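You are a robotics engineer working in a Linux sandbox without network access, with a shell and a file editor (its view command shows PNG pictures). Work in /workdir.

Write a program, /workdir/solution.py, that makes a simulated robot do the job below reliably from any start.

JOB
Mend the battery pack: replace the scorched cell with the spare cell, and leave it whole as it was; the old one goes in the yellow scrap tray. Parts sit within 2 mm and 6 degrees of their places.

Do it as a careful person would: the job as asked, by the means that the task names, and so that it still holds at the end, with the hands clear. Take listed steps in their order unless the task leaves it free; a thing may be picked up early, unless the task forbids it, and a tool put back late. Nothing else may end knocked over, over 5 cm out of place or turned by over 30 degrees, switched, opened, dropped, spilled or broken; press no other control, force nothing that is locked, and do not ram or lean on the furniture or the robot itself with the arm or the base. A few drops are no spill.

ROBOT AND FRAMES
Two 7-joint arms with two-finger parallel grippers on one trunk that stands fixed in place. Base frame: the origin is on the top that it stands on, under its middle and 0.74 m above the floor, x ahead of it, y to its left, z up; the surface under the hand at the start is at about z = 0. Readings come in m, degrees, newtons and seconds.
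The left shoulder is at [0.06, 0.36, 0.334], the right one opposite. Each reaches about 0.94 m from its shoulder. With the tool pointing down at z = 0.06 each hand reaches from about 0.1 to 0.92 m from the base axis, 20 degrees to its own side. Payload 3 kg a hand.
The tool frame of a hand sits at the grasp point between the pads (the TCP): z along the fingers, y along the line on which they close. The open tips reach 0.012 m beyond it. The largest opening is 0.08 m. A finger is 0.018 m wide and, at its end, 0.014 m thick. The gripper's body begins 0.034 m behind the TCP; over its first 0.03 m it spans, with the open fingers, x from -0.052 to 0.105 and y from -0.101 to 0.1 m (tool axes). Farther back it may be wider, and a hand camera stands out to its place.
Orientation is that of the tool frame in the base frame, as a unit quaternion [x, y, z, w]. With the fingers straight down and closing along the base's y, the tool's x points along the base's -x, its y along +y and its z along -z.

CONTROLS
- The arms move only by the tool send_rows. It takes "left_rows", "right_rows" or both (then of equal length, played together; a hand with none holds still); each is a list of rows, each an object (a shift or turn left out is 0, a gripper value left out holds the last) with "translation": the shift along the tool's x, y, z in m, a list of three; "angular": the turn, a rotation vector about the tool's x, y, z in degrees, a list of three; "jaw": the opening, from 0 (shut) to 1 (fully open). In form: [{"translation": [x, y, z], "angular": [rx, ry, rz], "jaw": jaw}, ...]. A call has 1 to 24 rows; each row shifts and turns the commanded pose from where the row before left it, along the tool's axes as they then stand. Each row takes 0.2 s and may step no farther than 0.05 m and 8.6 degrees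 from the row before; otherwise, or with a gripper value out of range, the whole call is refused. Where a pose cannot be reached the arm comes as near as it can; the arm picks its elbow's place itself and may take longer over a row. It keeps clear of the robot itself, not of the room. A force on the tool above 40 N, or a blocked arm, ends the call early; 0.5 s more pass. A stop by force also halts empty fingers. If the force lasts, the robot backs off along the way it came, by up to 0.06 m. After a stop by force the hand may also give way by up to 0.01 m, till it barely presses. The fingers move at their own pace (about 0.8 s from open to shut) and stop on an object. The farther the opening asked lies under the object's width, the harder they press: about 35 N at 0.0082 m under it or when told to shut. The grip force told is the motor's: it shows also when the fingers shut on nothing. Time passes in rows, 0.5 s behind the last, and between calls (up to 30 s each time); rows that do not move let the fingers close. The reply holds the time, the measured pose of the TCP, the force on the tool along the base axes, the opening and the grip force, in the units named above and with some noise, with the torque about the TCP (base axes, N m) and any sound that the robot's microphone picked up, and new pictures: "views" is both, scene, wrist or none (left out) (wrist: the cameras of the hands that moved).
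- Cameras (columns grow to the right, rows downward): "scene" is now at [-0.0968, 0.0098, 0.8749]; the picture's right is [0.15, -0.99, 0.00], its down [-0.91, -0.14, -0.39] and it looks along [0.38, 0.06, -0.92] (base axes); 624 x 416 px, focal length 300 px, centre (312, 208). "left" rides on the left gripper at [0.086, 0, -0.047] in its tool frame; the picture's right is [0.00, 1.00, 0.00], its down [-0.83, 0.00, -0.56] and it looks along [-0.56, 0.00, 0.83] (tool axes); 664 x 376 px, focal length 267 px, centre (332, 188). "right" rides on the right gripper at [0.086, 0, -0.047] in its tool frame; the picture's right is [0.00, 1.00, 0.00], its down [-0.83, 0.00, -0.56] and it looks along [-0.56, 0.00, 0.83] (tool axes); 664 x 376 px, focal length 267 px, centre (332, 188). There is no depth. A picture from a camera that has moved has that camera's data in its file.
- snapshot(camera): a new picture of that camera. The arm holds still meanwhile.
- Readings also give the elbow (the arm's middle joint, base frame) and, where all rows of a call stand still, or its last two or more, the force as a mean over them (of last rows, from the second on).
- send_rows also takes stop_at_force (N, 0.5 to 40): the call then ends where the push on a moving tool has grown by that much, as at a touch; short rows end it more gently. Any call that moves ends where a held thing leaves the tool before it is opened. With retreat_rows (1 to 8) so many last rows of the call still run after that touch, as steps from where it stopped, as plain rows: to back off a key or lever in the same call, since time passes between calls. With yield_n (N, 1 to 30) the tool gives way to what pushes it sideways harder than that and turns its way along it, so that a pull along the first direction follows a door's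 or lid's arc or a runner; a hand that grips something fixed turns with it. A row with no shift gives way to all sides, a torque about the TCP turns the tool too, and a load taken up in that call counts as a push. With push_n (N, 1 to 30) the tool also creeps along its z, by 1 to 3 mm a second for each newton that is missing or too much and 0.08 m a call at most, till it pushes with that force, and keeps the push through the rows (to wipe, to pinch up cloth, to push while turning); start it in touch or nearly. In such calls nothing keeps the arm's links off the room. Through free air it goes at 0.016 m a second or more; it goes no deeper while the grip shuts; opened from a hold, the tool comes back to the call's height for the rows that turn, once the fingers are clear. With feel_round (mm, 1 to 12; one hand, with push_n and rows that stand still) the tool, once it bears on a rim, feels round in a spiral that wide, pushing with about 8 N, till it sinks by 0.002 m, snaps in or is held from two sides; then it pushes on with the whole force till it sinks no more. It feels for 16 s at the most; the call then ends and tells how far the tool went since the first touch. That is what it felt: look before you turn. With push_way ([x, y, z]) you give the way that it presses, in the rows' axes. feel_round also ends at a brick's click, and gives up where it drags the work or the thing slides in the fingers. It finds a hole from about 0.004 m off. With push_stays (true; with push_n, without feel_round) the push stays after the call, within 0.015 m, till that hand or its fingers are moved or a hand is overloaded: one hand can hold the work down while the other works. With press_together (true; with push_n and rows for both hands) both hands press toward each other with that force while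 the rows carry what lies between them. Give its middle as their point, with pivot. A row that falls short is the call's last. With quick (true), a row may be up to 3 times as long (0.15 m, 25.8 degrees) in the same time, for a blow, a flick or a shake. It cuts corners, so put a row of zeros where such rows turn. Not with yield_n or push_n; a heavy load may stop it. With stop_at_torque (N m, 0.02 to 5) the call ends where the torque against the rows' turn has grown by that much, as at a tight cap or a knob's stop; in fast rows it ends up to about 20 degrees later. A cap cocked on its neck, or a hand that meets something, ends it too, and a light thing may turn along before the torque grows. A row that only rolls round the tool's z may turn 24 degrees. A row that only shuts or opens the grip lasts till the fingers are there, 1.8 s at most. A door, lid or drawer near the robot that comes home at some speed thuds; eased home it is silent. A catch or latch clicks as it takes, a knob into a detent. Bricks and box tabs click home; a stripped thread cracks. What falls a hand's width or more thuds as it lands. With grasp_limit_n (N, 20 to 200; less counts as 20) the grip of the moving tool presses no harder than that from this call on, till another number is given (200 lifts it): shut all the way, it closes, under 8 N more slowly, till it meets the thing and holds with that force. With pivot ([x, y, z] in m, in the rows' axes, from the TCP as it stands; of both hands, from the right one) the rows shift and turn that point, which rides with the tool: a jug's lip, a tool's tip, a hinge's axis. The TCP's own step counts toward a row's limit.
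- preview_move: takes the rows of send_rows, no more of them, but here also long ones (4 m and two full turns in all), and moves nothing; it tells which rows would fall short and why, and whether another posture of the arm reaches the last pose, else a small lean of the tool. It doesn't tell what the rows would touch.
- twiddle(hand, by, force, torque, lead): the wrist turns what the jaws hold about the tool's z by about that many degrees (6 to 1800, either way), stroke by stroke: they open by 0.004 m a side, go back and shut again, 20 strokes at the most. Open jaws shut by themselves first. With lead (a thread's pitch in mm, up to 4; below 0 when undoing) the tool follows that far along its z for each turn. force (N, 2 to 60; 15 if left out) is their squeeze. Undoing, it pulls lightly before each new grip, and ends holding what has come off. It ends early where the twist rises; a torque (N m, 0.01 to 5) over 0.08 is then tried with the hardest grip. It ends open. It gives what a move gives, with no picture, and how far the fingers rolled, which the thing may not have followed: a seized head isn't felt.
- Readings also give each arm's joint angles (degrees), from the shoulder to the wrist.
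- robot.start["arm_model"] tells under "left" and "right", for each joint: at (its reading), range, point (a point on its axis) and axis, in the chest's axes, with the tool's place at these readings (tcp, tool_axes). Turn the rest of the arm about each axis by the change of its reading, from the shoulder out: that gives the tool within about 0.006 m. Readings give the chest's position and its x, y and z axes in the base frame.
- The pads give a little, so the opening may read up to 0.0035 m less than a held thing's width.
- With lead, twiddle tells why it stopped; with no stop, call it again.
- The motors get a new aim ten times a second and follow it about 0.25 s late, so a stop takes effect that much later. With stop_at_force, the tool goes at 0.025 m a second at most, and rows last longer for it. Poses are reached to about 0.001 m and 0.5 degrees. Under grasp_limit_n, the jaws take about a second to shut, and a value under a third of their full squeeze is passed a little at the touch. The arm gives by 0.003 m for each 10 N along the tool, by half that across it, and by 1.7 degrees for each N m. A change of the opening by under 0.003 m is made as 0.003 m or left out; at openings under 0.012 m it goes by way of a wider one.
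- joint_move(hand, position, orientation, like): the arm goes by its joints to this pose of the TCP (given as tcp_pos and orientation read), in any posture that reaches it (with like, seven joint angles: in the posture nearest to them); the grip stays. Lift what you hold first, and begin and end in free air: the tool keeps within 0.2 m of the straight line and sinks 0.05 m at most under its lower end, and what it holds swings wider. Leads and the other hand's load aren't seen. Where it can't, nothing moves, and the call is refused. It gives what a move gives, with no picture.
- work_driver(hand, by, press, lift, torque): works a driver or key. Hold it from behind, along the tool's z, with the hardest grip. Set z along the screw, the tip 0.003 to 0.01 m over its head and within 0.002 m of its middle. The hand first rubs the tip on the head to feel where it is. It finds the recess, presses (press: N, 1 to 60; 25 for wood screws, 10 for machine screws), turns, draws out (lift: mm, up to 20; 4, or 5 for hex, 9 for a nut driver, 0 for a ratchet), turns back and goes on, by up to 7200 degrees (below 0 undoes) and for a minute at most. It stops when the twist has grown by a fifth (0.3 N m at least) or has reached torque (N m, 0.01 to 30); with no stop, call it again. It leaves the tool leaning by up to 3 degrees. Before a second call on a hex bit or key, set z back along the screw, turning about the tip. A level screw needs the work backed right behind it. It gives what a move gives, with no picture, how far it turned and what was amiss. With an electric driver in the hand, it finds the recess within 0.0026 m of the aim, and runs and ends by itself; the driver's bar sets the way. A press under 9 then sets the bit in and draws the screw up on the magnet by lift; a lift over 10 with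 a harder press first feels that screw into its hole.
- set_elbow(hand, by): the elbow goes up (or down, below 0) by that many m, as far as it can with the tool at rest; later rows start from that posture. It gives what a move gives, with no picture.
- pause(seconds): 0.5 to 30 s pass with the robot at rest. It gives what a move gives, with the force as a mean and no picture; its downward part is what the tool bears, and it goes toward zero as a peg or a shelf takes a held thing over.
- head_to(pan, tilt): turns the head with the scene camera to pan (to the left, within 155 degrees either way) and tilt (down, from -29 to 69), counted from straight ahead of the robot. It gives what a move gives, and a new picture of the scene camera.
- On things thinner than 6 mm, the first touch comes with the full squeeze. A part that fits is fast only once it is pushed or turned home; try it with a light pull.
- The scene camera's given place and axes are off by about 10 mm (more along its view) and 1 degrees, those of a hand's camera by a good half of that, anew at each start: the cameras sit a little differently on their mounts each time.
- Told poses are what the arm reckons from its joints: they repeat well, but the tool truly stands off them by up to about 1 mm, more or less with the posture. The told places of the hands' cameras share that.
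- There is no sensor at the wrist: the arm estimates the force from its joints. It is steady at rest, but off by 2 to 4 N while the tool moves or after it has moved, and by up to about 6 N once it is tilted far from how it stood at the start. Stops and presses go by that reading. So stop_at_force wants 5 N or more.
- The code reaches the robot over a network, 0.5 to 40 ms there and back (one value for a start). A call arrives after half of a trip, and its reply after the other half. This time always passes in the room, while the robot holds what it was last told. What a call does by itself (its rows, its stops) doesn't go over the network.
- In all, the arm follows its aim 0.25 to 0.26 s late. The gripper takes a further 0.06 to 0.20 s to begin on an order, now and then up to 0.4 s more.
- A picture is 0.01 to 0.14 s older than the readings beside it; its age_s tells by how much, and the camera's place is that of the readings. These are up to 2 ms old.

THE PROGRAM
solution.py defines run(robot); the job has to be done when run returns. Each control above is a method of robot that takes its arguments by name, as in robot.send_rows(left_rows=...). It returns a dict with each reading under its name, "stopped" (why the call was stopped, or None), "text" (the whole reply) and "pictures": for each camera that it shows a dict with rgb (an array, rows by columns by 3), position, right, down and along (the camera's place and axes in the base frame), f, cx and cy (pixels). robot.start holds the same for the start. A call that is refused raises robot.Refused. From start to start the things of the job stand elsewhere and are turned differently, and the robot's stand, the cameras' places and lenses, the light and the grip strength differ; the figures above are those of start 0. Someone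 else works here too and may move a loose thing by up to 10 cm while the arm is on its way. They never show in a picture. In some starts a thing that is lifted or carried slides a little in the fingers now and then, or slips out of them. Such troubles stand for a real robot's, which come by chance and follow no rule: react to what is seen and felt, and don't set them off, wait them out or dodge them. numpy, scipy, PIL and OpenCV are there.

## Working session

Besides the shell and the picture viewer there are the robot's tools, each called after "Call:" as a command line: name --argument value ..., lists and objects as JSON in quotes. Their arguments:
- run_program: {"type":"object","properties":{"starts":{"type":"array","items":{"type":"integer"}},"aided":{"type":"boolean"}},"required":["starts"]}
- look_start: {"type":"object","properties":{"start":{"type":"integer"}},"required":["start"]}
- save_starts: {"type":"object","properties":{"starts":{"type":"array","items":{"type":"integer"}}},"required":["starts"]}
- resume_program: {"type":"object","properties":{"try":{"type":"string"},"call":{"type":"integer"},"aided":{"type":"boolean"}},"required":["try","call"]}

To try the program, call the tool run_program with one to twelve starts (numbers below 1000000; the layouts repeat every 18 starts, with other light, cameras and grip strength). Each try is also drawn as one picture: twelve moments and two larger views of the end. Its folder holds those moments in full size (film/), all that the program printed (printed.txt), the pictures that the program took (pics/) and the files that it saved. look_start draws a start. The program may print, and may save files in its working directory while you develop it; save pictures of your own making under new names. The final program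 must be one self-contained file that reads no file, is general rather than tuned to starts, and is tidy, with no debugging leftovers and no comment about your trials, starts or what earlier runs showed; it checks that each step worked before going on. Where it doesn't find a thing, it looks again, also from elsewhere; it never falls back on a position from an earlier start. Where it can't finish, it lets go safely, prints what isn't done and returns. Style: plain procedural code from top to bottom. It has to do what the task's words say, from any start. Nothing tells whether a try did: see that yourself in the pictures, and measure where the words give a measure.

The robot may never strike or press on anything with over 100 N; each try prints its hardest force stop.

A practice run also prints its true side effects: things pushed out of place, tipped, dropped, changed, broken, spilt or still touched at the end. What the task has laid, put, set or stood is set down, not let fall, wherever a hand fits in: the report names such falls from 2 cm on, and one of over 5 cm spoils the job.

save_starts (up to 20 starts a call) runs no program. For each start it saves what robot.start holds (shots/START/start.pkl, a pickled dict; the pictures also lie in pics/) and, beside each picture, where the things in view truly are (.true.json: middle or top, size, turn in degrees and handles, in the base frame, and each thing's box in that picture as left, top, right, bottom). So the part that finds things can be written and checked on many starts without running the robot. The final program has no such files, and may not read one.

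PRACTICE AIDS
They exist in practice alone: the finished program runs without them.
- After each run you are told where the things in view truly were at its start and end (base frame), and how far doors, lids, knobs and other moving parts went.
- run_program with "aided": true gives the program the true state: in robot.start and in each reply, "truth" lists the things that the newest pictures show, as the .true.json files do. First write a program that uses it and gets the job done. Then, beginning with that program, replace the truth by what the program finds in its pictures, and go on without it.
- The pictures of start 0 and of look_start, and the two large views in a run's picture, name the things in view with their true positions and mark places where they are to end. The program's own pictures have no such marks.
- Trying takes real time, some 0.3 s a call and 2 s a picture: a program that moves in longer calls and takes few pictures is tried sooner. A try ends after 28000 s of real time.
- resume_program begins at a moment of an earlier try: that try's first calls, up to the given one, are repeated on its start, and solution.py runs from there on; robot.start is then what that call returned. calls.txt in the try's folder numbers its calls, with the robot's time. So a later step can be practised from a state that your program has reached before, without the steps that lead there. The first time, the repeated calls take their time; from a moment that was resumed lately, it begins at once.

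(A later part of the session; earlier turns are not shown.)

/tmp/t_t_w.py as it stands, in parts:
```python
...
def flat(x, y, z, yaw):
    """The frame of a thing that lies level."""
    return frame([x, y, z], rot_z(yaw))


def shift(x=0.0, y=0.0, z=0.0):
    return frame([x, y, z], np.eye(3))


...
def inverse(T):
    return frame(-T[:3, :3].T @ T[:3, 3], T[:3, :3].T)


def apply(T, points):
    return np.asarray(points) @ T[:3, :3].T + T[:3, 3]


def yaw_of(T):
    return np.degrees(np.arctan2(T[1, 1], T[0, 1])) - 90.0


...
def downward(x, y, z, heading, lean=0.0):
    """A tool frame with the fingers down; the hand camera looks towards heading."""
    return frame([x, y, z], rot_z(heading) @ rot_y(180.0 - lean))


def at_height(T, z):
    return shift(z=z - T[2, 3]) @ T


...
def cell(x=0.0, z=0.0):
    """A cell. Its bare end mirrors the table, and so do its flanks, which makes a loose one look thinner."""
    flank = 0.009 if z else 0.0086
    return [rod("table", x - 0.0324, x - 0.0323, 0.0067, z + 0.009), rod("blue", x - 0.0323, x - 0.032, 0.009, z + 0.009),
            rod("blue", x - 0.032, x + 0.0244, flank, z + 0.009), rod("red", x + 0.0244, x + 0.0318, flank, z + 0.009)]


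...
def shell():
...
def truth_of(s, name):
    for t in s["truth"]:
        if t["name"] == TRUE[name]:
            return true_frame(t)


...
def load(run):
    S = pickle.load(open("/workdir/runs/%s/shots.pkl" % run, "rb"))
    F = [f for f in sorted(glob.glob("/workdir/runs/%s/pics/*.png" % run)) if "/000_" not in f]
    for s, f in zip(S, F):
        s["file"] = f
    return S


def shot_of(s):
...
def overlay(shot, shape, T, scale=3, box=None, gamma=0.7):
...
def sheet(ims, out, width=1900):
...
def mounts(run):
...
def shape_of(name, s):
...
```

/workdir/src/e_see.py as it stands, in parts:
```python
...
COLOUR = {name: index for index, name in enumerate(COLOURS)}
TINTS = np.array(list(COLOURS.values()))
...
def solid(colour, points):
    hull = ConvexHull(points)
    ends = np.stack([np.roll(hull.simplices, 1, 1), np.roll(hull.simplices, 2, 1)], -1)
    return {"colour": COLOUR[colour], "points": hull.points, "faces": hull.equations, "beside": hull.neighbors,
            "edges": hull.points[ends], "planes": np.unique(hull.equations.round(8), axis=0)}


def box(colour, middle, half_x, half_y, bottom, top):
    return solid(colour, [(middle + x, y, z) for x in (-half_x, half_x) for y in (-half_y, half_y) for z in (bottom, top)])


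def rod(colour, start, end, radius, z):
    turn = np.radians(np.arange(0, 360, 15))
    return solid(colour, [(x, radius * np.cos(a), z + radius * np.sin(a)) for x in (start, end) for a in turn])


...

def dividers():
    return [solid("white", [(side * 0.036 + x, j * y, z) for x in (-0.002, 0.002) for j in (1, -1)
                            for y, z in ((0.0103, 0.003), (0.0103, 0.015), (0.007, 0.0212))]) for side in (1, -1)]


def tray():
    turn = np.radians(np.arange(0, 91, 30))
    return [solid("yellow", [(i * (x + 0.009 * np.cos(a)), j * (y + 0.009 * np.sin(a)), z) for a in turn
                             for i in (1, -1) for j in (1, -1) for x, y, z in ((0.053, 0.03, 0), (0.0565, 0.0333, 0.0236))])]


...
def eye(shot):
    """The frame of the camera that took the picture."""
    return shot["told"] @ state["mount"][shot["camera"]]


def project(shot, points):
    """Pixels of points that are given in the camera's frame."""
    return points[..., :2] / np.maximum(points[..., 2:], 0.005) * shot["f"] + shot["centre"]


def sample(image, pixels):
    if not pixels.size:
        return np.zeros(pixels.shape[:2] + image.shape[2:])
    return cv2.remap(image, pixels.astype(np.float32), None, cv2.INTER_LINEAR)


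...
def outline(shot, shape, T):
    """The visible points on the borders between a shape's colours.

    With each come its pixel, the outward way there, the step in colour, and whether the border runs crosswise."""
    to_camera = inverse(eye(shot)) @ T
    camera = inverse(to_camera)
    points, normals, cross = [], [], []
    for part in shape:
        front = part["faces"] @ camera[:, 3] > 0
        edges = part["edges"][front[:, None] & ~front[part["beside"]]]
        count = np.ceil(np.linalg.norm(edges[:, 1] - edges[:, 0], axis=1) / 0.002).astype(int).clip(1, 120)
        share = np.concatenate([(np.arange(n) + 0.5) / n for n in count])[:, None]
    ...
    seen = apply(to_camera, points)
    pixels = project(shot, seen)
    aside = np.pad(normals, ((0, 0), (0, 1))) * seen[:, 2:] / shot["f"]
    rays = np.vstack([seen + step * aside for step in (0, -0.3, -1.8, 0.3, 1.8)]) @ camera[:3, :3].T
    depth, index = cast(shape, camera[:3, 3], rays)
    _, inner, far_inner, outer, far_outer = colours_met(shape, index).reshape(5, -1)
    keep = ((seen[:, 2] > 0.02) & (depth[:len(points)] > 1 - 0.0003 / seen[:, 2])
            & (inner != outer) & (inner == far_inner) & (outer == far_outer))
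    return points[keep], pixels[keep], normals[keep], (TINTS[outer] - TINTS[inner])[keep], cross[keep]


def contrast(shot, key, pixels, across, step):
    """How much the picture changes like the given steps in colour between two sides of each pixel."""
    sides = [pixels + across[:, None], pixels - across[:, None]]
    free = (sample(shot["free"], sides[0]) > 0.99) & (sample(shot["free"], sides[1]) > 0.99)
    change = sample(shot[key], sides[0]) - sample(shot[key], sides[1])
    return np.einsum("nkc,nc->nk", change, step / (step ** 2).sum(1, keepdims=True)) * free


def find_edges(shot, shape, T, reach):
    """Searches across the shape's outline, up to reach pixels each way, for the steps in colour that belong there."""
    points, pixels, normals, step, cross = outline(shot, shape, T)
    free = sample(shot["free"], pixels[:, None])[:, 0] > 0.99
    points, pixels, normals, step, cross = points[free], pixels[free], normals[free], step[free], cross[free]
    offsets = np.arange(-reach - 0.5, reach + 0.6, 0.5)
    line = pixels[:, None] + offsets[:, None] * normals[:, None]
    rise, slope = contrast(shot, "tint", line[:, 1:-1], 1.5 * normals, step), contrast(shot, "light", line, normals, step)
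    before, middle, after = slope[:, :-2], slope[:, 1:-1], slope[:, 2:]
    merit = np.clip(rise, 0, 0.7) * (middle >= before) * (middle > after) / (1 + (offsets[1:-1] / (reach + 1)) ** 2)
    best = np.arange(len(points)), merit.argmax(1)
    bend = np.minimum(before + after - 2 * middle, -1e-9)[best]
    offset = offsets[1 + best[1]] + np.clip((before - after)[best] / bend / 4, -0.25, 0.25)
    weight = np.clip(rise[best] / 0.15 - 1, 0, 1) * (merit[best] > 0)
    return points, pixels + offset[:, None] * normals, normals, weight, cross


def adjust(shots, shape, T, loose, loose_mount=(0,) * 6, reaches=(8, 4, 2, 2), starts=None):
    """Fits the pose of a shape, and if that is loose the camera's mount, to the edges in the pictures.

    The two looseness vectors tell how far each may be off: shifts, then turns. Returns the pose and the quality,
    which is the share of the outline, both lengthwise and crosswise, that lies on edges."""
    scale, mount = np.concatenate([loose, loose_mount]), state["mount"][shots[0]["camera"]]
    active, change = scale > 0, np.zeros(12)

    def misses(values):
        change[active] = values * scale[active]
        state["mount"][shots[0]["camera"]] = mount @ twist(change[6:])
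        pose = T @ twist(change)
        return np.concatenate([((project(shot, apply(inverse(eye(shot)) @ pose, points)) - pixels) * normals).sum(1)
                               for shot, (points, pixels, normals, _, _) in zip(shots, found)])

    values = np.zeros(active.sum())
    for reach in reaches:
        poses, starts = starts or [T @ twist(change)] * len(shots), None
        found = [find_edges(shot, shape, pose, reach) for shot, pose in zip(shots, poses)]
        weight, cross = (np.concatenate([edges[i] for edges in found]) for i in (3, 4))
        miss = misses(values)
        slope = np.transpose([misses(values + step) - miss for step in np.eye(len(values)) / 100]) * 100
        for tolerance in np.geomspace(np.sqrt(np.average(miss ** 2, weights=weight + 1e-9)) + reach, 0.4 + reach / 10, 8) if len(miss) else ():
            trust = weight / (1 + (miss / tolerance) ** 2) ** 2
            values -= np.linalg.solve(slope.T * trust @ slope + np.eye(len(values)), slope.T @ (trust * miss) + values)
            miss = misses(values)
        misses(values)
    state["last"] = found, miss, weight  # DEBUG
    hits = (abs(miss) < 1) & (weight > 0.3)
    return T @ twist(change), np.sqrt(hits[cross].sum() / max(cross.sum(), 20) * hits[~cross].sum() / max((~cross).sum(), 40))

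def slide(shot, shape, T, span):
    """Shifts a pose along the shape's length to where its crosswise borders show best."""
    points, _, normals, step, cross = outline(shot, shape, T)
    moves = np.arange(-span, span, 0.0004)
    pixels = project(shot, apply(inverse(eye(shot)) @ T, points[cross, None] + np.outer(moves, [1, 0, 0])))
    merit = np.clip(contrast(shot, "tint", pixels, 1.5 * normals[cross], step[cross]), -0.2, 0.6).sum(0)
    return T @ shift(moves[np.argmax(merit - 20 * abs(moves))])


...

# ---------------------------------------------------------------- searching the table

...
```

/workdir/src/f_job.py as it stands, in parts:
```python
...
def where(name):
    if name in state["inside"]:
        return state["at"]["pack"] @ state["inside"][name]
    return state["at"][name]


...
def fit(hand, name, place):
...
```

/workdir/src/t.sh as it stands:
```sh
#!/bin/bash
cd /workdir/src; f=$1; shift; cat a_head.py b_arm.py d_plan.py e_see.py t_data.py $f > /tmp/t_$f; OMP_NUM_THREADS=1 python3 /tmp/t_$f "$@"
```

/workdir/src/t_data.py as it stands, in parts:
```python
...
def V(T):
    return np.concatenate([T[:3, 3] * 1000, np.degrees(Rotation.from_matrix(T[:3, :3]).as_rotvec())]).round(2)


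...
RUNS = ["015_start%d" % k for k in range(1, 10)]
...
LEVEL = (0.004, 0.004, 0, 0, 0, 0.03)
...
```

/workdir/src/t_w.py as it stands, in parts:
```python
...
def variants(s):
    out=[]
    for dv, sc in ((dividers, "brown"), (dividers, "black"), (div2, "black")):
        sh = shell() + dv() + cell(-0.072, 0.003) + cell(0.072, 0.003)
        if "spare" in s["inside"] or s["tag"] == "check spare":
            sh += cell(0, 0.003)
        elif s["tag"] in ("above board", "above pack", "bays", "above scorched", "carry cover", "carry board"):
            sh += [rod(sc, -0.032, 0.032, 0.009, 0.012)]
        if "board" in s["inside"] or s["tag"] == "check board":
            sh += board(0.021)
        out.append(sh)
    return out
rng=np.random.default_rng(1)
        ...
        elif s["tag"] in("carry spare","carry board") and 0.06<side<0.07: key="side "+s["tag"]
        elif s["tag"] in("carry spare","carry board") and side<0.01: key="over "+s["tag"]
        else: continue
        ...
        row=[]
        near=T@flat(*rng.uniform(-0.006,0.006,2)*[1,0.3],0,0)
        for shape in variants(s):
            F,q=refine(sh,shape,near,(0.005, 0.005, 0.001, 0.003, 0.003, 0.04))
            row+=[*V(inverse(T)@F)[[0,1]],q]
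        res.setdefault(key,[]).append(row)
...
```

```bash
cd /workdir/src; python3 - <<'EOF'
s=open('e_see.py').read()
old=s[s.index("def dividers():"):s.index("def tray():")]
new='''def dividers():
    """The plates between the cells. They are bare metal, and only their tops look bright."""
    plate = ((0.0103, 0.003), (0.0103, 0.015), (0.007, 0.021))
    return ([solid("black", [(side * 0.036 + x, j * y, z) for x in (-0.002, 0.002) for j in (1, -1) for y, z in plate])
             for side in (1, -1)] + [box("white", side * 0.036, 0.002, 0.007, 0.021, 0.0212) for side in (1, -1)])


'''
s=s.replace(old,new)
old=s[s.index("def slide("):s.index("# ---------------------------------------------------------------- searching the table")]
new='''def slides(shot, shape, T, span):
    """The shifts along a shape's length at which its crosswise borders show best."""
    points, _, normals, step, cross = outline(shot, shape, T)
    moves = np.arange(-span, span, 0.0004)
    pixels = project(shot, apply(inverse(eye(shot)) @ T, points[cross, None] + np.outer(moves, [1, 0, 0])))
    merit = np.clip(contrast(shot, "tint", pixels, 1.5 * normals[cross], step[cross]), -0.2, 0.6).sum(0)
    peaks = np.flatnonzero((merit == ndimage.maximum_filter1d(merit, 9)) & (merit > 0.6 * merit.max()))
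    return moves[peaks[np.argsort(-merit[peaks])[:3]]]


def refine(shot, shape, T, loose, span=0.035):
    """The best fit of a shape near a pose, and its quality."""
    fits = [adjust([shot], shape, T, loose)]
    for move in slides(shot, shape, fits[0][0], span):
        if abs(move) > 0.0008:
            moved = fits[0][0] @ shift(move)
            fits.append(adjust([shot], shape, T @ shift((inverse(T) @ moved)[0, 3]), loose, reaches=(3, 2, 2), starts=[moved]))
    return max(fits, key=lambda fit: fit[1])


'''
s=s.replace(old,new)
open('e_see.py','w').write(s)
s=open('t_w.py').read()
s=s.replace('((dividers, "brown"), (dividers, "black"), (div2, "black"))','((dividers, "black"),)*3').replace('''        near=T@flat(*rng.uniform(-0.006,0.006,2)*[1,0.3],0,0)
        for shape in variants(s):
''','''        for shape in variants(s):
            near=T@flat(*rng.uniform(-0.012,0.012,2)*[1,0.15],0,0)
''')
open('t_w.py','w').write(s)
EOF
./t.sh t_w.py | tail -n +10
```

```text
side carry board
[[ 0.21  1.24  0.75  0.21  1.24  0.74  0.21  1.24  0.75]
 [ 0.09  0.12  0.55  0.1   0.11  0.55  0.1   0.11  0.55]
 [-1.47  0.64  0.7  -1.48  0.64  0.7  -1.47  0.64  0.7 ]
 [-0.7   0.62  0.82 -0.7   0.62  0.82 -0.7   0.62  0.82]
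 [ 0.37  1.49  0.74  0.36  1.48  0.74  0.36  1.48  0.74]
 [ 0.73  0.42  0.67  0.73  0.42  0.66  0.73  0.42  0.66]
 [ 1.81 -1.59  0.58  0.74 -1.    0.54  1.8  -1.59  0.58]
 [ 0.9  -0.57  0.78  0.9  -0.57  0.78  0.88 -0.56  0.78]
 [ 1.07 -0.83  0.66  1.09 -0.7   0.63  1.09 -0.82  0.66]
 [-0.47  0.84  0.57 -0.44  0.83  0.55 -0.44  0.83  0.56]]
above
[[ 0.31  0.68  0.56 -0.35  0.66  0.89 -0.17  0.67  0.61]
 [-0.36  0.68  0.89 -0.36  0.68  0.89 -0.35  0.68  0.89]
 [-0.36  0.38  0.89 -0.35  0.38  0.88 -0.35  0.38  0.88]
 [ 0.05  0.69  0.9   0.05  0.7   0.9   0.04  0.69  0.9 ]
 [ 0.07  0.69  0.9   9.93  1.9   0.48  0.05  0.68  0.59]
 [-1.6   0.33  0.92 -1.57  0.32  0.92 -1.63  0.33  0.89]
 [-0.58  0.87  0.79 -1.51  0.85  0.88 -0.65  0.87  0.84]
 [-0.99  0.5   0.89 -1.02  0.5   0.9  -1.02  0.5   0.9 ]
 [10.08 -0.11  0.44  0.54 -1.28  0.83  0.54 -1.28  0.83]
 [ 9.58 -1.89  0.39 -0.01 -1.01  0.82 -0.01 -1.01  0.82]
 [-0.18  1.38  0.92 -0.6   1.36  0.72 -0.19  1.37  0.92]
 [ 9.15  1.98  0.46 -0.16  1.3   0.92 -0.16  1.3   0.92]
 [-0.04  0.4   0.88 -0.05  0.4   0.88 -0.04  0.4   0.88]
 [-0.9   0.29  0.89  0.03  0.28  0.71 -0.85  0.29  0.89]
 [ 0.05 -0.58  0.82  0.78  0.43  0.58  0.05 -0.58  0.82]
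 [ 0.03 -0.43  0.83  0.04 -0.43  0.84  0.03 -0.43  0.83]
 [ 9.45 -1.57  0.43  0.33 -0.84  0.92  0.92  0.32  0.63]
 [ 0.41 -0.84  0.93  0.96  0.36  0.64  0.39 -0.84  0.92]
 [ 0.54 -0.99  0.95  0.55 -0.99  0.95  0.54 -0.99  0.95]
 [-1.11  0.6   0.87 -1.11  0.61  0.87 -1.12  0.61  0.88]
 [ 7.92 -0.19  0.43 -1.52  0.79  0.8   7.93 -0.19  0.43]
 [-0.9   0.91  0.88 -0.91  0.91  0.88 -0.91  0.91  0.88]]
side carry spare
[[ 0.33  0.14  0.64  0.32  0.16  0.63  0.26  0.18  0.59]
 [-0.65  0.24  0.67 -0.64  0.23  0.67 -0.64  0.22  0.67]
 [ 0.57  0.42  0.67  0.56  0.43  0.68  0.57  0.42  0.67]
 [ 0.54 -1.18  0.57  0.54 -1.18  0.57  0.55 -1.17  0.57]
 [ 0.93 -0.49  0.58  1.14 -0.56  0.61  0.58 -0.35  0.52]
 [-1.53  1.19  0.7  -1.54  1.19  0.7  -1.54  1.19  0.7 ]]
over carry spare
[[ 0.07  0.41  0.77  2.97 -0.68  0.57  0.06  0.41  0.77]
 [ 3.24 -0.96  0.41 -0.7   0.32  0.78 -0.71  0.32  0.78]
 [ 0.31  0.45  0.76  0.3   0.45  0.77  0.31  0.45  0.76]
 [-0.25 -0.8   0.8   2.61 -0.65  0.54  2.61 -0.64  0.54]
 [ 4.29  0.56  0.42  4.29  0.56  0.43  3.7  -1.67  0.52]
 [-0.71  0.81  0.78  2.62  0.09  0.35 -0.71  0.81  0.78]]
over carry board
[[ 21.07   1.03   0.14  20.5    1.02   0.17  20.57   1.02   0.17]
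 [  7.82   1.59   0.12   8.16   0.92   0.18  18.69   1.56   0.23]
 [ 25.19   1.04   0.13  25.37   0.61   0.13  24.69   1.28   0.17]
 [  7.71  -0.63   0.     2.43  -3.14   0.    25.11  -3.27   0.13]
 [ -1.69  -0.88   0.    -8.24  -0.94   0.   -40.66  -0.84   0.1 ]
 [ 26.12   0.86   0.1   26.14   0.66   0.09 -31.16   0.25   0.13]]
```

```bash
cd /workdir/src; python3 - <<'EOF'
s=open('e_see.py').read()
s=s.replace("reaches=(8, 4, 2, 2), starts=None):","reaches=(8, 4, 2, 2), starts=None, crosswise=True):")
s=s.replace("""        miss = misses(values)
        slope =""","""        weight, miss = weight * (~cross | crosswise), misses(values)
        slope =""")
old=s[s.index("def refine("):s.index("# ---------------------------------------------------------------- searching the table")]
new='''def refine(shot, shape, T, loose, span=0.035):
    """The best fit of a shape near a pose, and its quality."""
    lined_up, _ = adjust([shot], shape, T, (0, *loose[1:]), reaches=(8, 4, 2), crosswise=False)
    fits = [adjust([shot], shape, T, loose, reaches=(4, 2, 2))]
    for move in slides(shot, shape, lined_up, span):
        fits.append(adjust([shot], shape, T @ shift(move), loose, reaches=(3, 2, 2), starts=[lined_up @ shift(move)]))
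    return max(fits, key=lambda fit: fit[1])


'''
s=s.replace(old,new)
open('e_see.py','w').write(s)
EOF
time ./t.sh t_w.py | tail -n +10
```

```text
side carry board
[[ 0.21  1.24  0.75  0.22  1.24  0.74  0.21  1.24  0.75]
 [ 0.11  0.11  0.55  0.1   0.11  0.55  0.1   0.11  0.55]
 [-1.48  0.64  0.7  -1.47  0.64  0.7  -1.47  0.64  0.7 ]
 [-0.69  0.62  0.82 -0.7   0.62  0.83 -0.67  0.61  0.82]
 [ 0.37  1.49  0.74  0.36  1.49  0.73  0.36  1.49  0.74]
 [ 0.73  0.42  0.66  0.73  0.42  0.66  0.73  0.42  0.66]
 [ 1.8  -1.59  0.58  0.77 -1.04  0.58  0.74 -1.    0.54]
 [ 0.9  -0.57  0.78  0.89 -0.56  0.78  0.89 -0.57  0.78]
 [ 1.11 -0.7   0.63  1.08 -0.83  0.67  1.07 -0.83  0.67]
 [-0.43  0.83  0.55 -0.43  0.83  0.55 -0.43  0.83  0.55]]
above
[[-0.35  0.66  0.89 -0.35  0.66  0.89 -0.36  0.66  0.89]
 [-0.35  0.68  0.89 -0.34  0.68  0.89 -0.35  0.68  0.89]
 [-0.36  0.38  0.89 -0.36  0.38  0.89 -0.35  0.38  0.88]
 [ 9.74  1.86  0.48  0.06  0.69  0.9   9.74  1.85  0.47]
 [ 9.38 -0.21  0.38  0.7   0.69  0.58  0.07  0.69  0.9 ]
 [-1.58  0.33  0.92  2.12  1.63  0.47 -1.58  0.33  0.92]
 [-1.5   0.85  0.88 -1.5   0.85  0.88 -1.5   0.86  0.88]
 [-1.01  0.5   0.89 -1.02  0.5   0.9  -1.02  0.5   0.89]
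 [10.15 -0.12  0.44  0.54 -1.28  0.83 10.07 -0.12  0.44]
 [ 0.   -1.01  0.82 -0.01 -1.01  0.82 -0.01 -1.01  0.82]
 [ 9.13  0.14  0.48  9.17  0.14  0.47 -0.18  1.38  0.92]
 [-0.16  1.3   0.92 -0.16  1.3   0.92 -0.16  1.3   0.92]
 [-0.04  0.4   0.88 -0.04  0.4   0.88 -0.04  0.4   0.88]
 [-0.86  0.29  0.89 -0.86  0.29  0.89 -0.85  0.29  0.89]
 [ 0.07 -0.58  0.82  0.76  0.43  0.58  0.14 -0.53  0.75]
 [ 0.04 -0.43  0.83  0.04 -0.43  0.83  0.04 -0.43  0.84]
 [ 0.33 -0.84  0.91  0.35 -0.83  0.92  9.25  0.34  0.44]
 [ 9.43  0.34  0.46  9.43  0.33  0.47  0.41 -0.84  0.93]
 [ 0.55 -0.99  0.95 10.    0.15  0.4   0.55 -0.99  0.95]
 [ 8.29 -0.37  0.45 -1.11  0.61  0.88 -0.77 -0.68  0.6 ]
 [ 8.   -0.19  0.43 -1.37  0.8   0.9   8.01 -0.2   0.43]
 [-0.9   0.91  0.89 -0.91  0.91  0.88 -0.91  0.91  0.88]]
side carry spare
[[ 0.3   0.16  0.62  0.32  0.15  0.64  0.33  0.15  0.64]
 [-0.64  0.23  0.67 -0.65  0.23  0.67 -0.64  0.23  0.67]
 [ 0.56  0.42  0.67  0.57  0.43  0.67  0.57  0.42  0.68]
 [ 0.53 -1.17  0.57  0.53 -1.18  0.57  0.53 -1.2   0.56]
 [ 0.93 -0.5   0.58  0.91 -0.49  0.59  1.25 -0.59  0.62]
 [-1.54  1.21  0.69 -1.53  1.2   0.7  -1.58  1.19  0.65]]
over carry spare
[[ 0.06  0.41  0.77  2.97 -0.68  0.57  0.07  0.41  0.77]
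 [ 3.24 -0.96  0.41 -0.7   0.32  0.78 -0.7   0.32  0.78]
 [ 0.31  0.45  0.77  0.31  0.45  0.76  0.31  0.45  0.76]
 [-0.25 -0.8   0.8   2.61 -0.66  0.54  2.62 -0.67  0.54]
 [ 4.29  0.56  0.42  4.29  0.56  0.43  3.7  -1.67  0.54]
 [-0.72  0.81  0.78  2.69  0.07  0.37  2.74  0.07  0.38]]
over carry board
[[ 20.99   1.02   0.14  20.43   1.     0.18  20.96   1.03   0.15]
 [  8.16   0.94   0.18   7.85   0.9    0.18  21.54   1.64   0.19]
 [ 25.42   0.85   0.13  24.96   0.64   0.15  24.65   1.36   0.17]
 [  7.69  -0.63   0.    25.08  -3.28   0.14   5.83  -0.64   0.  ]
 [ 28.86  -0.94   0.14  -8.24  -0.94   0.   -40.45  -0.83   0.1 ]
 [ 26.16   0.9    0.09  26.16   0.65   0.09 -31.16   0.25   0.13]]
real	1m5.855s
user	1m4.958s
sys	0m0.545s
```

```bash
cd /workdir/src; cat > t_v.py <<'EOF'
for key in ("5/101","7/096"):
    r,num=key.split("/"); r="015_start"+r
    mounts(r)
    s = next(s for s in load(r) if "/%s_" % num in s["file"])
    sh=shot_of(s)
    T=at_height(truth_of(s,"pack"),0)
    shape=shell()+dividers()+cell(-0.072,0.003)+cell(0.072,0.003)+[rod("black",-0.032,0.032,0.009,0.012)]
    loose=(0.005, 0.005, 0.001, 0.003, 0.003, 0.04)
    for dx,dy in ((0.009,0.001),(0.009,-0.001),(0.005,0.001),(-0.008,0.0015),(0.012,0)):
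        near=T@shift(dx,dy)
        L,_=adjust([sh], shape, near, (0, *loose[1:]), reaches=(8, 4, 2), crosswise=False)
        m=slides(sh,shape,L,0.035)
        print(V(inverse(T)@L), m*1000, [ (V(inverse(T)@F)[[0,1,2,4,5]].tolist(),round(q,2)) for F,q in [adjust([sh], shape, near @ shift(move), loose, reaches=(3, 2, 2), starts=[L @ shift(move)]) for move in m]])
EOF
./t.sh t_v.py
```

```text
[ 9.    0.04 -6.21  0.   -0.05 -0.17] [-5.8  1.8  6.2] [([3.04, 0.02, -5.89, -0.11, -0.18], np.float64(0.43)), ([10.05, -0.13, -5.13, -0.18, -0.27], np.float64(0.43)), ([11.77, -0.0, -6.01, -0.09, -0.2], np.float64(0.43))]
[ 9.   -0.16 -4.91  0.03 -0.12 -0.3 ] [  1.4  -6.2 -17.4] [([10.04, -0.13, -5.13, -0.19, -0.26], np.float64(0.44)), ([3.04, 0.0, -5.89, -0.1, -0.19], np.float64(0.42)), ([-6.58, 0.1, -5.92, -0.1, -0.15], np.float64(0.35))]
[ 5.    0.   -5.97  0.02 -0.05 -0.21] [ -1.8   5.8 -12.2] [([3.04, 0.02, -5.9, -0.11, -0.18], np.float64(0.42)), ([10.08, -0.13, -5.14, -0.18, -0.26], np.float64(0.44)), ([-6.36, 0.1, -6.04, -0.09, -0.15], np.float64(0.36))]
[-8.    0.12 -6.22 -0.02 -0.   -0.14] [11.4 19.  23.4] [([3.03, 0.02, -5.89, -0.11, -0.18], np.float64(0.42)), ([10.09, -0.12, -5.15, -0.18, -0.26], np.float64(0.44)), ([11.94, 0.01, -6.07, -0.08, -0.18], np.float64(0.43))]
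[12.    0.05 -6.32 -0.01 -0.02 -0.15] [-8.6 -1.   3.4] [([3.03, 0.02, -5.88, -0.11, -0.19], np.float64(0.42)), ([10.07, -0.13, -5.14, -0.18, -0.26], np.float64(0.43)), ([11.94, 0.01, -6.06, -0.08, -0.19], np.float64(0.43))]
[ 9.   -0.04 -2.22 -0.02 -0.04 -0.73] [-6.6] [([0.07, -0.58, 0.86, 0.22, -0.31], np.float64(0.82))]
[ 9.   -0.06 -2.24 -0.02 -0.05 -0.73] [-6.6] [([0.06, -0.58, 0.88, 0.23, -0.31], np.float64(0.82))]
[ 5.   -0.55  0.89  0.04  0.11 -0.33] [-4.6] [([0.05, -0.58, 0.89, 0.22, -0.31], np.float64(0.82))]
[-8.    0.31 -1.55 -0.    0.   -0.82] [9.8] [([0.77, 0.43, 0.02, -0.04, -0.92], np.float64(0.59))]
[12.   -0.09 -2.25 -0.01 -0.06 -0.73] [-9.8] [([0.06, -0.58, 0.89, 0.22, -0.31], np.float64(0.82))]
```

```bash
cd /workdir/src; cat > t_v2.py <<'EOF'
ims=[]
for key in ("5/101","7/096"):
    r,num=key.split("/"); r="015_start"+r
    mounts(r)
    s = next(s for s in load(r) if "/%s_" % num in s["file"])
    sh=shot_of(s)
    T=at_height(truth_of(s,"pack"),0)
    shape=shell()+dividers()+cell(-0.072,0.003)+cell(0.072,0.003)+[rod("black",-0.032,0.032,0.009,0.012)]
    F,q=adjust([sh],shape,T,LEVEL,reaches=(3,2,2))
    ims.append(overlay(sh,shape,F,6,(260,0,400,180)))
sheet(ims,"/workdir/v/a1.png")
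EOF
./t.sh t_v2.py
```

```text
(no output)
```

View /workdir/v/a1.png

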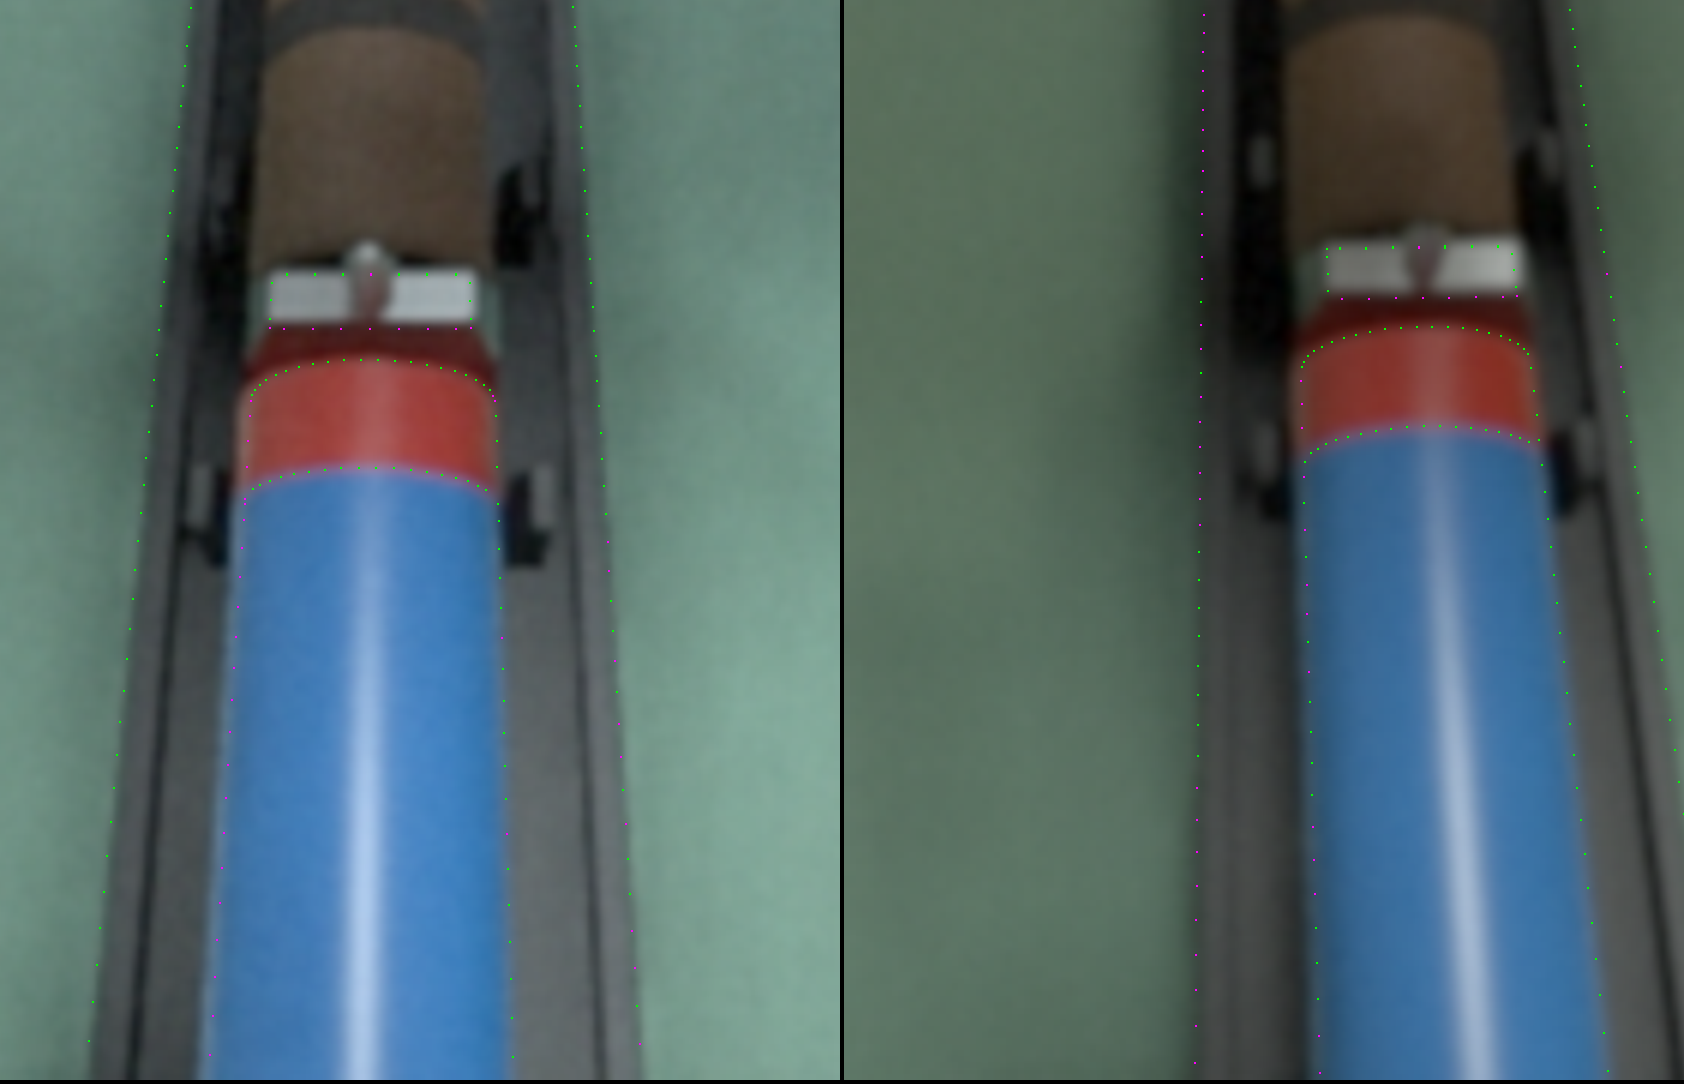

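```bash
cd /workdir/src; python3 - <<'EOF'
s=open('e_see.py').read()
s=s.replace("With each come its pixel, the outward way there, the step in colour, and whether the border runs crosswise.","With each come its pixel, the outward way there, the inner and outer colour, and whether it runs crosswise.")
s=s.replace("(TINTS[outer] - TINTS[inner])[keep], cross[keep]","np.transpose([inner, outer])[keep], cross[keep]")
s=s.replace('''def contrast(shot, key, pixels, across, step):
    """How much the picture changes like the given steps in colour between two sides of each pixel."""
''','''def contrast(shot, key, pixels, across, colours):
    """How much the picture changes from the inner to the outer colour between two sides of each pixel."""
    step = TINTS[colours[:, 1]] - TINTS[colours[:, 0]]
''')
old=s[s.index("def find_edges("):s.index("def adjust(")]
new='''def find_edges(shot, shape, T, reach):
    """Searches across the shape's outline, up to reach pixels each way, for the steps in colour that belong there."""
    border = outline(shot, shape, T)
    free = sample(shot["free"], border[1][:, None])[:, 0] > 0.99
    points, pixels, normals, colours, cross = (values[free] for values in border)
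    offsets = np.arange(-reach - 0.5, reach + 0.6, 0.5)
    line = pixels[:, None] + offsets[:, None] * normals[:, None]
    rise = contrast(shot, "tint", line[:, 1:-1], 1.5 * normals, colours)
    slope = contrast(shot, "light", line, normals, colours)
    before, middle, after = slope[:, :-2], slope[:, 1:-1], slope[:, 2:]
    merit = np.clip(rise, 0, 0.7) * (middle >= before) * (middle > after) / (1 + (offsets[1:-1] / (reach + 1)) ** 2)
    on_table = sample(shot["likely"][..., COLOUR["table"]], line[:, 1:-1] + 2 * normals[:, None])
    merit *= np.where(colours[:, 1:] == COLOUR["table"], 0.15 + on_table, 1)
    best = np.arange(len(points)), merit.argmax(1)
    bend = np.minimum(before + after - 2 * middle, -1e-9)[best]
    offset = offsets[1 + best[1]] + np.clip((before - after)[best] / bend / 4, -0.25, 0.25)
    weight = np.clip(rise[best] / 0.15 - 1, 0, 1) * (merit[best] > 0)
    return points, pixels + offset[:, None] * normals, normals, weight, cross


'''
s=s.replace(old,new)
s=s.replace("points, _, normals, step, cross = outline","points, _, normals, colours, cross = outline").replace("normals[cross], step[cross])","normals[cross], colours[cross])")
s=s.replace("(0, *loose[1:]), reaches=(8, 4, 2)","np.multiply(loose, (0, 1, 0.2, 0.2, 0.2, 1)), reaches=(8, 4, 2)")
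open('e_see.py','w').write(s)
s=open('t_w.py').read()
s=s.replace('''        elif s["tag"] in("carry spare","carry board") and side<0.01''','''        elif s["tag"] in("carry spare",) and side<0.01''')
open('t_w.py','w').write(s)
EOF
time ./t.sh t_w.py | tail -n +10
```

```text
side carry board
[[ 0.21  1.24  0.75  0.22  1.24  0.75  0.21  1.24  0.75]
 [ 0.1   0.11  0.55  0.13  0.1   0.57  0.11  0.11  0.55]
 [-1.48  0.64  0.7  -1.48  0.64  0.7  -1.47  0.64  0.7 ]
 [-0.69  0.62  0.83 -0.69  0.62  0.83 -0.69  0.62  0.82]
 [ 0.36  1.48  0.73  0.36  1.49  0.74  0.36  1.49  0.74]
 [ 0.73  0.42  0.66  0.73  0.42  0.66  0.73  0.42  0.66]
 [ 0.74 -1.    0.54  0.98  1.39  0.26  0.75 -0.99  0.54]
 [ 0.9  -0.57  0.79  0.9  -0.57  0.79  0.9  -0.57  0.79]
 [ 1.07 -0.82  0.67  1.1  -0.67  0.63  1.07 -0.84  0.66]
 [-0.45  0.83  0.57 -0.62  0.8   0.6  -0.46  0.83  0.57]]
above
[[-0.36  0.66  0.89 -0.36  0.66  0.89 -0.35  0.66  0.89]
 [-0.35  0.68  0.89 -0.35  0.67  0.89 -0.35  0.68  0.89]
 [-0.35  0.38  0.89 -0.35  0.38  0.88 -0.36  0.38  0.88]
 [ 0.05  0.69  0.9   0.05  0.69  0.9   0.04  0.69  0.9 ]
 [ 0.06  0.68  0.9   0.06  0.69  0.9   0.06  0.68  0.9 ]
 [-1.57  0.33  0.92 -1.58  0.33  0.92 -1.58  0.33  0.92]
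 [-1.5   0.86  0.88 -1.51  0.85  0.87 -1.5   0.85  0.88]
 [-1.01  0.5   0.89 -1.01  0.5   0.89 -1.01  0.5   0.89]
 [ 0.54 -1.28  0.83  0.54 -1.28  0.83  0.54 -1.28  0.83]
 [-0.   -1.01  0.82 -0.01 -1.01  0.82 -0.   -1.01  0.82]
 [-0.18  1.38  0.92 -0.19  1.37  0.92 -0.18  1.38  0.92]
 [-0.16  1.3   0.92 -0.16  1.3   0.92 -0.16  1.31  0.92]
 [-0.02  0.39  0.88 -0.04  0.4   0.88 -0.04  0.4   0.88]
 [-0.86  0.29  0.89 -0.86  0.29  0.89 -0.87  0.29  0.89]
 [ 0.05 -0.58  0.81  0.05 -0.58  0.82  0.05 -0.58  0.82]
 [ 0.04 -0.43  0.83  0.04 -0.43  0.84  0.04 -0.43  0.84]
 [ 0.33 -0.84  0.92  0.33 -0.84  0.92  0.33 -0.84  0.92]
 [ 0.42 -0.84  0.93  0.41 -0.84  0.93  0.41 -0.84  0.93]
 [ 0.55 -0.99  0.95  0.55 -0.99  0.95  0.55 -0.99  0.95]
 [-1.11  0.61  0.87 -1.11  0.61  0.87 -1.11  0.61  0.88]
 [-1.39  0.8   0.89 -1.38  0.8   0.9  -1.38  0.8   0.9 ]
 [-0.91  0.91  0.88 -0.91  0.91  0.88 -0.91  0.91  0.88]]
side carry spare
[[ 0.34  0.15  0.64  0.28  0.16  0.61  0.3   0.15  0.64]
 [-0.64  0.23  0.66 -0.64  0.23  0.67 -0.65  0.24  0.67]
 [ 0.57  0.42  0.67  0.56  0.42  0.67  0.57  0.42  0.67]
 [ 0.53 -1.16  0.57  0.54 -1.18  0.58  0.54 -1.15  0.57]
 [ 1.   -0.55  0.65  1.28 -0.6   0.62  0.96 -0.5   0.6 ]
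 [-1.55  1.19  0.7  -1.54  1.19  0.69 -1.53  1.2   0.69]]
over carry spare
[[ 0.06  0.41  0.77  0.07  0.41  0.77  0.06  0.41  0.77]
 [-0.71  0.33  0.77 -0.7   0.32  0.78 -0.7   0.32  0.78]
 [ 0.31  0.45  0.76  0.31  0.45  0.76  0.32  0.44  0.77]
 [-0.25 -0.8   0.8  -0.25 -0.8   0.8  -0.25 -0.8   0.8 ]
 [ 0.85 -0.64  0.81  0.85 -0.64  0.81  0.86 -0.63  0.81]
 [-0.71  0.81  0.78 -0.72  0.81  0.78 -0.72  0.8   0.78]]
real	0m52.750s
user	0m52.226s
sys	0m0.369s
```

```bash
cd /workdir/src; cat > t_h.py <<'EOF'
rng=np.random.default_rng(1)
res={}
ims=[]
for r in RUNS:
    mounts(r)
    for s in load(r):
        w=s["tag"].split()
        if w[0]!="carry" or truth_of(s,w[1]) is None: continue
        name=w[1]; tl=s["tool"][s["camera"]]
        T=truth_of(s,name)
        H=inverse(tl)@T
        G=inverse(H)
        H0=inverse(downward(G[0,3],0,G[2,3],180*round(yaw_of(G)/180)))
        sh=shot_of(s)
        shape=shape_of(name,s)
        row=[int(r[-1]),int(s["file"].split("/")[-1][:3]),round(yaw_of(G)/180)%2]
        for k in range(2):
            near=tl@H0@shift(rng.uniform(-0.004,0.004),0,rng.uniform(-0.002,0.002))
            F,q=refine(sh,shape,near,(0.003,0.0003,0.003,0.005,0.05,0.005),0.015)
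            row+=[*V(inverse(tl@H0)@F)[[0,1,2,4]],q]
        res.setdefault(name,[]).append(row)
for k,v in res.items():
    print(k); print(np.round(v,2)[::2 if len(v)>14 else 1])
EOF
time ./t.sh t_h.py
```

```text
cover
[[  1.    70.     1.    -0.83   0.61   0.24   0.02   0.8   -0.83   0.61   0.24   0.02   0.79]
 [  1.   177.     0.     0.3    0.66   0.16  -0.19   0.77   0.3    0.66   0.16  -0.19   0.77]
 [  3.    72.     0.    -0.8   -0.1    3.23  -0.27   0.13   1.02   0.02   0.76  -0.12   0.09]
 [  4.   173.     0.    -0.7    0.39   0.68  -0.16   0.65  -0.71   0.39   0.69  -0.18   0.65]
 [  5.    77.     1.    -0.08  -0.98   0.17  -0.4    0.67  -0.09  -0.97   0.16  -0.4    0.67]
 [  6.   162.     0.     0.9    0.32   0.5   -0.01   0.78   0.9    0.32   0.5   -0.01   0.79]
 [  7.    62.     0.     0.62  -0.47   0.69   0.22   0.78   0.61  -0.47   0.68   0.23   0.78]
 [  7.   172.     0.     1.59  -0.77  -0.13   0.01   0.8    1.59  -0.77  -0.13   0.01   0.8 ]
 [  8.   156.     0.     1.75  -0.65   0.05   0.18   0.82   1.76  -0.65   0.05   0.18   0.82]
 [  9.    82.     0.    -0.3   -0.36   0.27  -0.53   0.82  -0.3   -0.36   0.26  -0.53   0.82]
 [  9.   195.     0.    -0.64   0.4    0.04   0.11   0.77  -0.64   0.4    0.05   0.1    0.77]
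 [  9.   206.     0.    -1.35   0.46  -0.56   2.33   0.8   -0.18   0.05  -1.66   2.36   0.56]
 [  9.   216.     0.    -0.66   0.65  -0.41   2.48   0.78   0.55   0.16  -1.81   2.72   0.59]]
board
[[  1.    86.     0.    -0.5    0.51   0.04  -0.12   0.83  -0.51   0.51   0.04  -0.09   0.83]
 [  1.   152.     0.    -3.9   -0.17   3.45   1.46   0.39   0.18  -0.02   0.03  -0.11   0.58]
 [  4.    85.     0.    -0.53   0.59   0.19  -0.13   0.91  -0.54   0.59   0.2   -0.11   0.91]
 [  4.   153.     0.    -0.3    0.5    0.44   0.04   0.62  -0.27   0.5    0.42   0.02   0.62]
 [  6.    74.     0.    -0.04   0.97   0.06  -0.07   0.8   -0.04   0.97   0.06  -0.06   0.8 ]
 [  6.   144.     0.     0.5    0.29   0.11   0.08   0.61   0.5    0.29   0.11   0.09   0.61]
 [  7.   148.     0.     1.38  -0.79  -0.08   0.07   0.81   1.4   -0.79  -0.09   0.06   0.8 ]
 [  8.    77.     0.     1.35  -0.53   0.58   0.28   0.88   1.35  -0.53   0.58   0.28   0.89]
 [  8.   141.     0.     0.75  -0.23   0.95   0.22   0.49   0.76  -0.25   0.95   0.21   0.48]
 [  9.   172.     0.    -1.38   0.44   0.17   0.34   0.81  -1.38   0.44   0.17   0.34   0.81]]
scorched
[[  1.   105.     0.     0.39   0.87   0.04   0.34   0.84   0.44   0.86   0.01   0.31   0.84]
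 [  2.   107.     0.     0.75   0.38   1.4    0.89   0.77   0.74   0.38   1.41   0.91   0.77]
 [  4.   108.     1.     0.15   1.     0.92  -0.28   0.84  -2.35   0.68  -0.86   1.3    0.64]
 [  5.   114.     0.     0.99  -0.78   0.61   0.83   0.88   1.    -0.77   0.6    0.81   0.88]
 [  6.    95.     0.     1.18   0.42   0.44   0.5    0.65   1.14   0.42   0.47   0.52   0.63]
 [  7.   109.     0.     1.31  -0.29   0.28   0.86   0.81   1.25  -0.28   0.32   0.91   0.81]
 [  8.   100.     0.    -0.32  -0.91   1.25   1.     0.79  -0.3   -0.91   1.24   0.99   0.79]
 [  9.   121.     0.    -0.79   0.53  -0.21   1.16   0.67  -0.82   0.53  -0.13   1.09   0.67]]
spare
[[  1.   129.     0.     0.61   0.18   0.21  -0.25   0.83   0.66   0.18   0.18  -0.29   0.83]
 [  1.   131.     0.     0.53   0.21   0.26  -0.66   0.5    0.35   0.21   0.37  -0.58   0.5 ]
 [  4.   127.     0.    -0.21   0.44   1.68  -2.06   0.69  -0.3    0.44   1.86  -2.25   0.67]
 [  4.   129.     0.    -0.15   0.24   0.87  -1.99   0.6   -0.1    0.24   0.54  -1.6    0.59]
 [  6.   120.     0.     1.26   0.5    0.82  -0.75   0.82   1.34   0.5    0.77  -0.81   0.81]
 [  6.   122.     0.     0.85   0.6    0.55  -0.58   0.61   1.06   0.59   0.43  -0.69   0.6 ]
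 [  7.   127.     0.     2.09  -0.49  -0.24  -0.23   0.82   2.14  -0.5   -0.28  -0.26   0.79]
 [  7.   129.     0.     1.04  -0.59   0.53  -0.3    0.57   0.97  -0.58   0.58  -0.26   0.56]
 [  8.   117.     0.     1.91  -0.4    1.39  -0.49   0.59   1.86  -0.39   1.42  -0.47   0.58]
 [  8.   119.     0.    -2.88  -0.66   3.27   2.06   0.33   1.87  -0.13   0.75  -0.19   0.4 ]
 [  9.   152.     0.    -0.74   0.06   1.32  -2.21   0.7   -0.61   0.07   0.95  -1.86   0.7 ]
 [  9.   154.     0.    -0.62  -0.18   0.84  -0.43   0.51  -0.84  -0.2    1.21  -0.67   0.56]]
pack
[[  3.    37.     0.    -0.19   0.24  -0.4   -0.48   0.8   -0.2    0.23  -0.41  -0.47   0.8 ]
 [  5.    44.     0.     1.39  -0.69  -0.03  -0.17   0.79   1.38  -0.68  -0.02  -0.18   0.79]
 [  9.    47.     0.    -0.6    0.24   0.01   0.22   0.77  -0.61   0.24   0.02   0.22   0.78]
 [  9.   245.     0.     4.66  -0.71   1.65  -0.95   0.14   5.31  -0.64   6.38   1.44   0.2 ]]
real	0m17.392s
user	0m17.118s
sys	0m0.234s
```

Call:
save_starts --starts '[18,19,20,21,22,23,24,25,26,27,28,29,30,31,32,33,34,35]'

```text
shots/18: start.pkl, pics/000_scene.true.json, pics/000_right.true.json, pics/000_left.true.json
shots/19: start.pkl, pics/000_scene.true.json, pics/000_right.true.json, pics/000_left.true.json
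shots/20: start.pkl, pics/000_scene.true.json, pics/000_right.true.json, pics/000_left.true.json
shots/21: start.pkl, pics/000_scene.true.json, pics/000_right.true.json, pics/000_left.true.json
shots/22: start.pkl, pics/000_scene.true.json, pics/000_right.true.json, pics/000_left.true.json
shots/23: start.pkl, pics/000_scene.true.json, pics/000_right.true.json, pics/000_left.true.json
shots/24: start.pkl, pics/000_scene.true.json, pics/000_right.true.json, pics/000_left.true.json
shots/25: start.pkl, pics/000_scene.true.json, pics/000_right.true.json, pics/000_left.true.json
shots/26: start.pkl, pics/000_scene.true.json, pics/000_right.true.json, pics/000_left.true.json
shots/27: start.pkl, pics/000_scene.true.json, pics/000_right.true.json, pics/000_left.true.json
shots/28: start.pkl, pics/000_scene.true.json, pics/000_right.true.json, pics/000_left.true.json
shots/29: start.pkl, pics/000_scene.true.json, pics/000_right.true.json, pics/000_left.true.json
shots/30: start.pkl, pics/000_scene.true.json, pics/000_right.true.json, pics/000_left.true.json
shots/31: start.pkl, pics/000_scene.true.json, pics/000_right.true.json, pics/000_left.true.json
shots/32: start.pkl, pics/000_scene.true.json, pics/000_right.true.json, pics/000_left.true.json
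shots/33: start.pkl, pics/000_scene.true.json, pics/000_right.true.json, pics/000_left.true.json
shots/34: start.pkl, pics/000_scene.true.json, pics/000_right.true.json, pics/000_left.true.json
shots/35: start.pkl, pics/000_scene.true.json, pics/000_right.true.json, pics/000_left.true.json
```

Call:
save_starts --starts '[36,37,38,39,40,41,42,43,44,45,46,47,48,49,50,51,52,53]'

```text
shots/36: start.pkl, pics/000_scene.true.json, pics/000_right.true.json, pics/000_left.true.json
shots/37: start.pkl, pics/000_scene.true.json, pics/000_right.true.json, pics/000_left.true.json
shots/38: start.pkl, pics/000_scene.true.json, pics/000_right.true.json, pics/000_left.true.json
shots/39: start.pkl, pics/000_scene.true.json, pics/000_right.true.json, pics/000_left.true.json
shots/40: start.pkl, pics/000_scene.true.json, pics/000_right.true.json, pics/000_left.true.json
shots/41: start.pkl, pics/000_scene.true.json, pics/000_right.true.json, pics/000_left.true.json
shots/42: start.pkl, pics/000_scene.true.json, pics/000_right.true.json, pics/000_left.true.json
shots/43: start.pkl, pics/000_scene.true.json, pics/000_right.true.json, pics/000_left.true.json
shots/44: start.pkl, pics/000_scene.true.json, pics/000_right.true.json, pics/000_left.true.json
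shots/45: start.pkl, pics/000_scene.true.json, pics/000_right.true.json, pics/000_left.true.json
shots/46: start.pkl, pics/000_scene.true.json, pics/000_right.true.json, pics/000_left.true.json
shots/47: start.pkl, pics/000_scene.true.json, pics/000_right.true.json, pics/000_left.true.json
shots/48: start.pkl, pics/000_scene.true.json, pics/000_right.true.json, pics/000_left.true.json
shots/49: start.pkl, pics/000_scene.true.json, pics/000_right.true.json, pics/000_left.true.json
shots/50: start.pkl, pics/000_scene.true.json, pics/000_right.true.json, pics/000_left.true.json
shots/51: start.pkl, pics/000_scene.true.json, pics/000_right.true.json, pics/000_left.true.json
shots/52: start.pkl, pics/000_scene.true.json, pics/000_right.true.json, pics/000_left.true.json
shots/53: start.pkl, pics/000_scene.true.json, pics/000_right.true.json, pics/000_left.true.json
```

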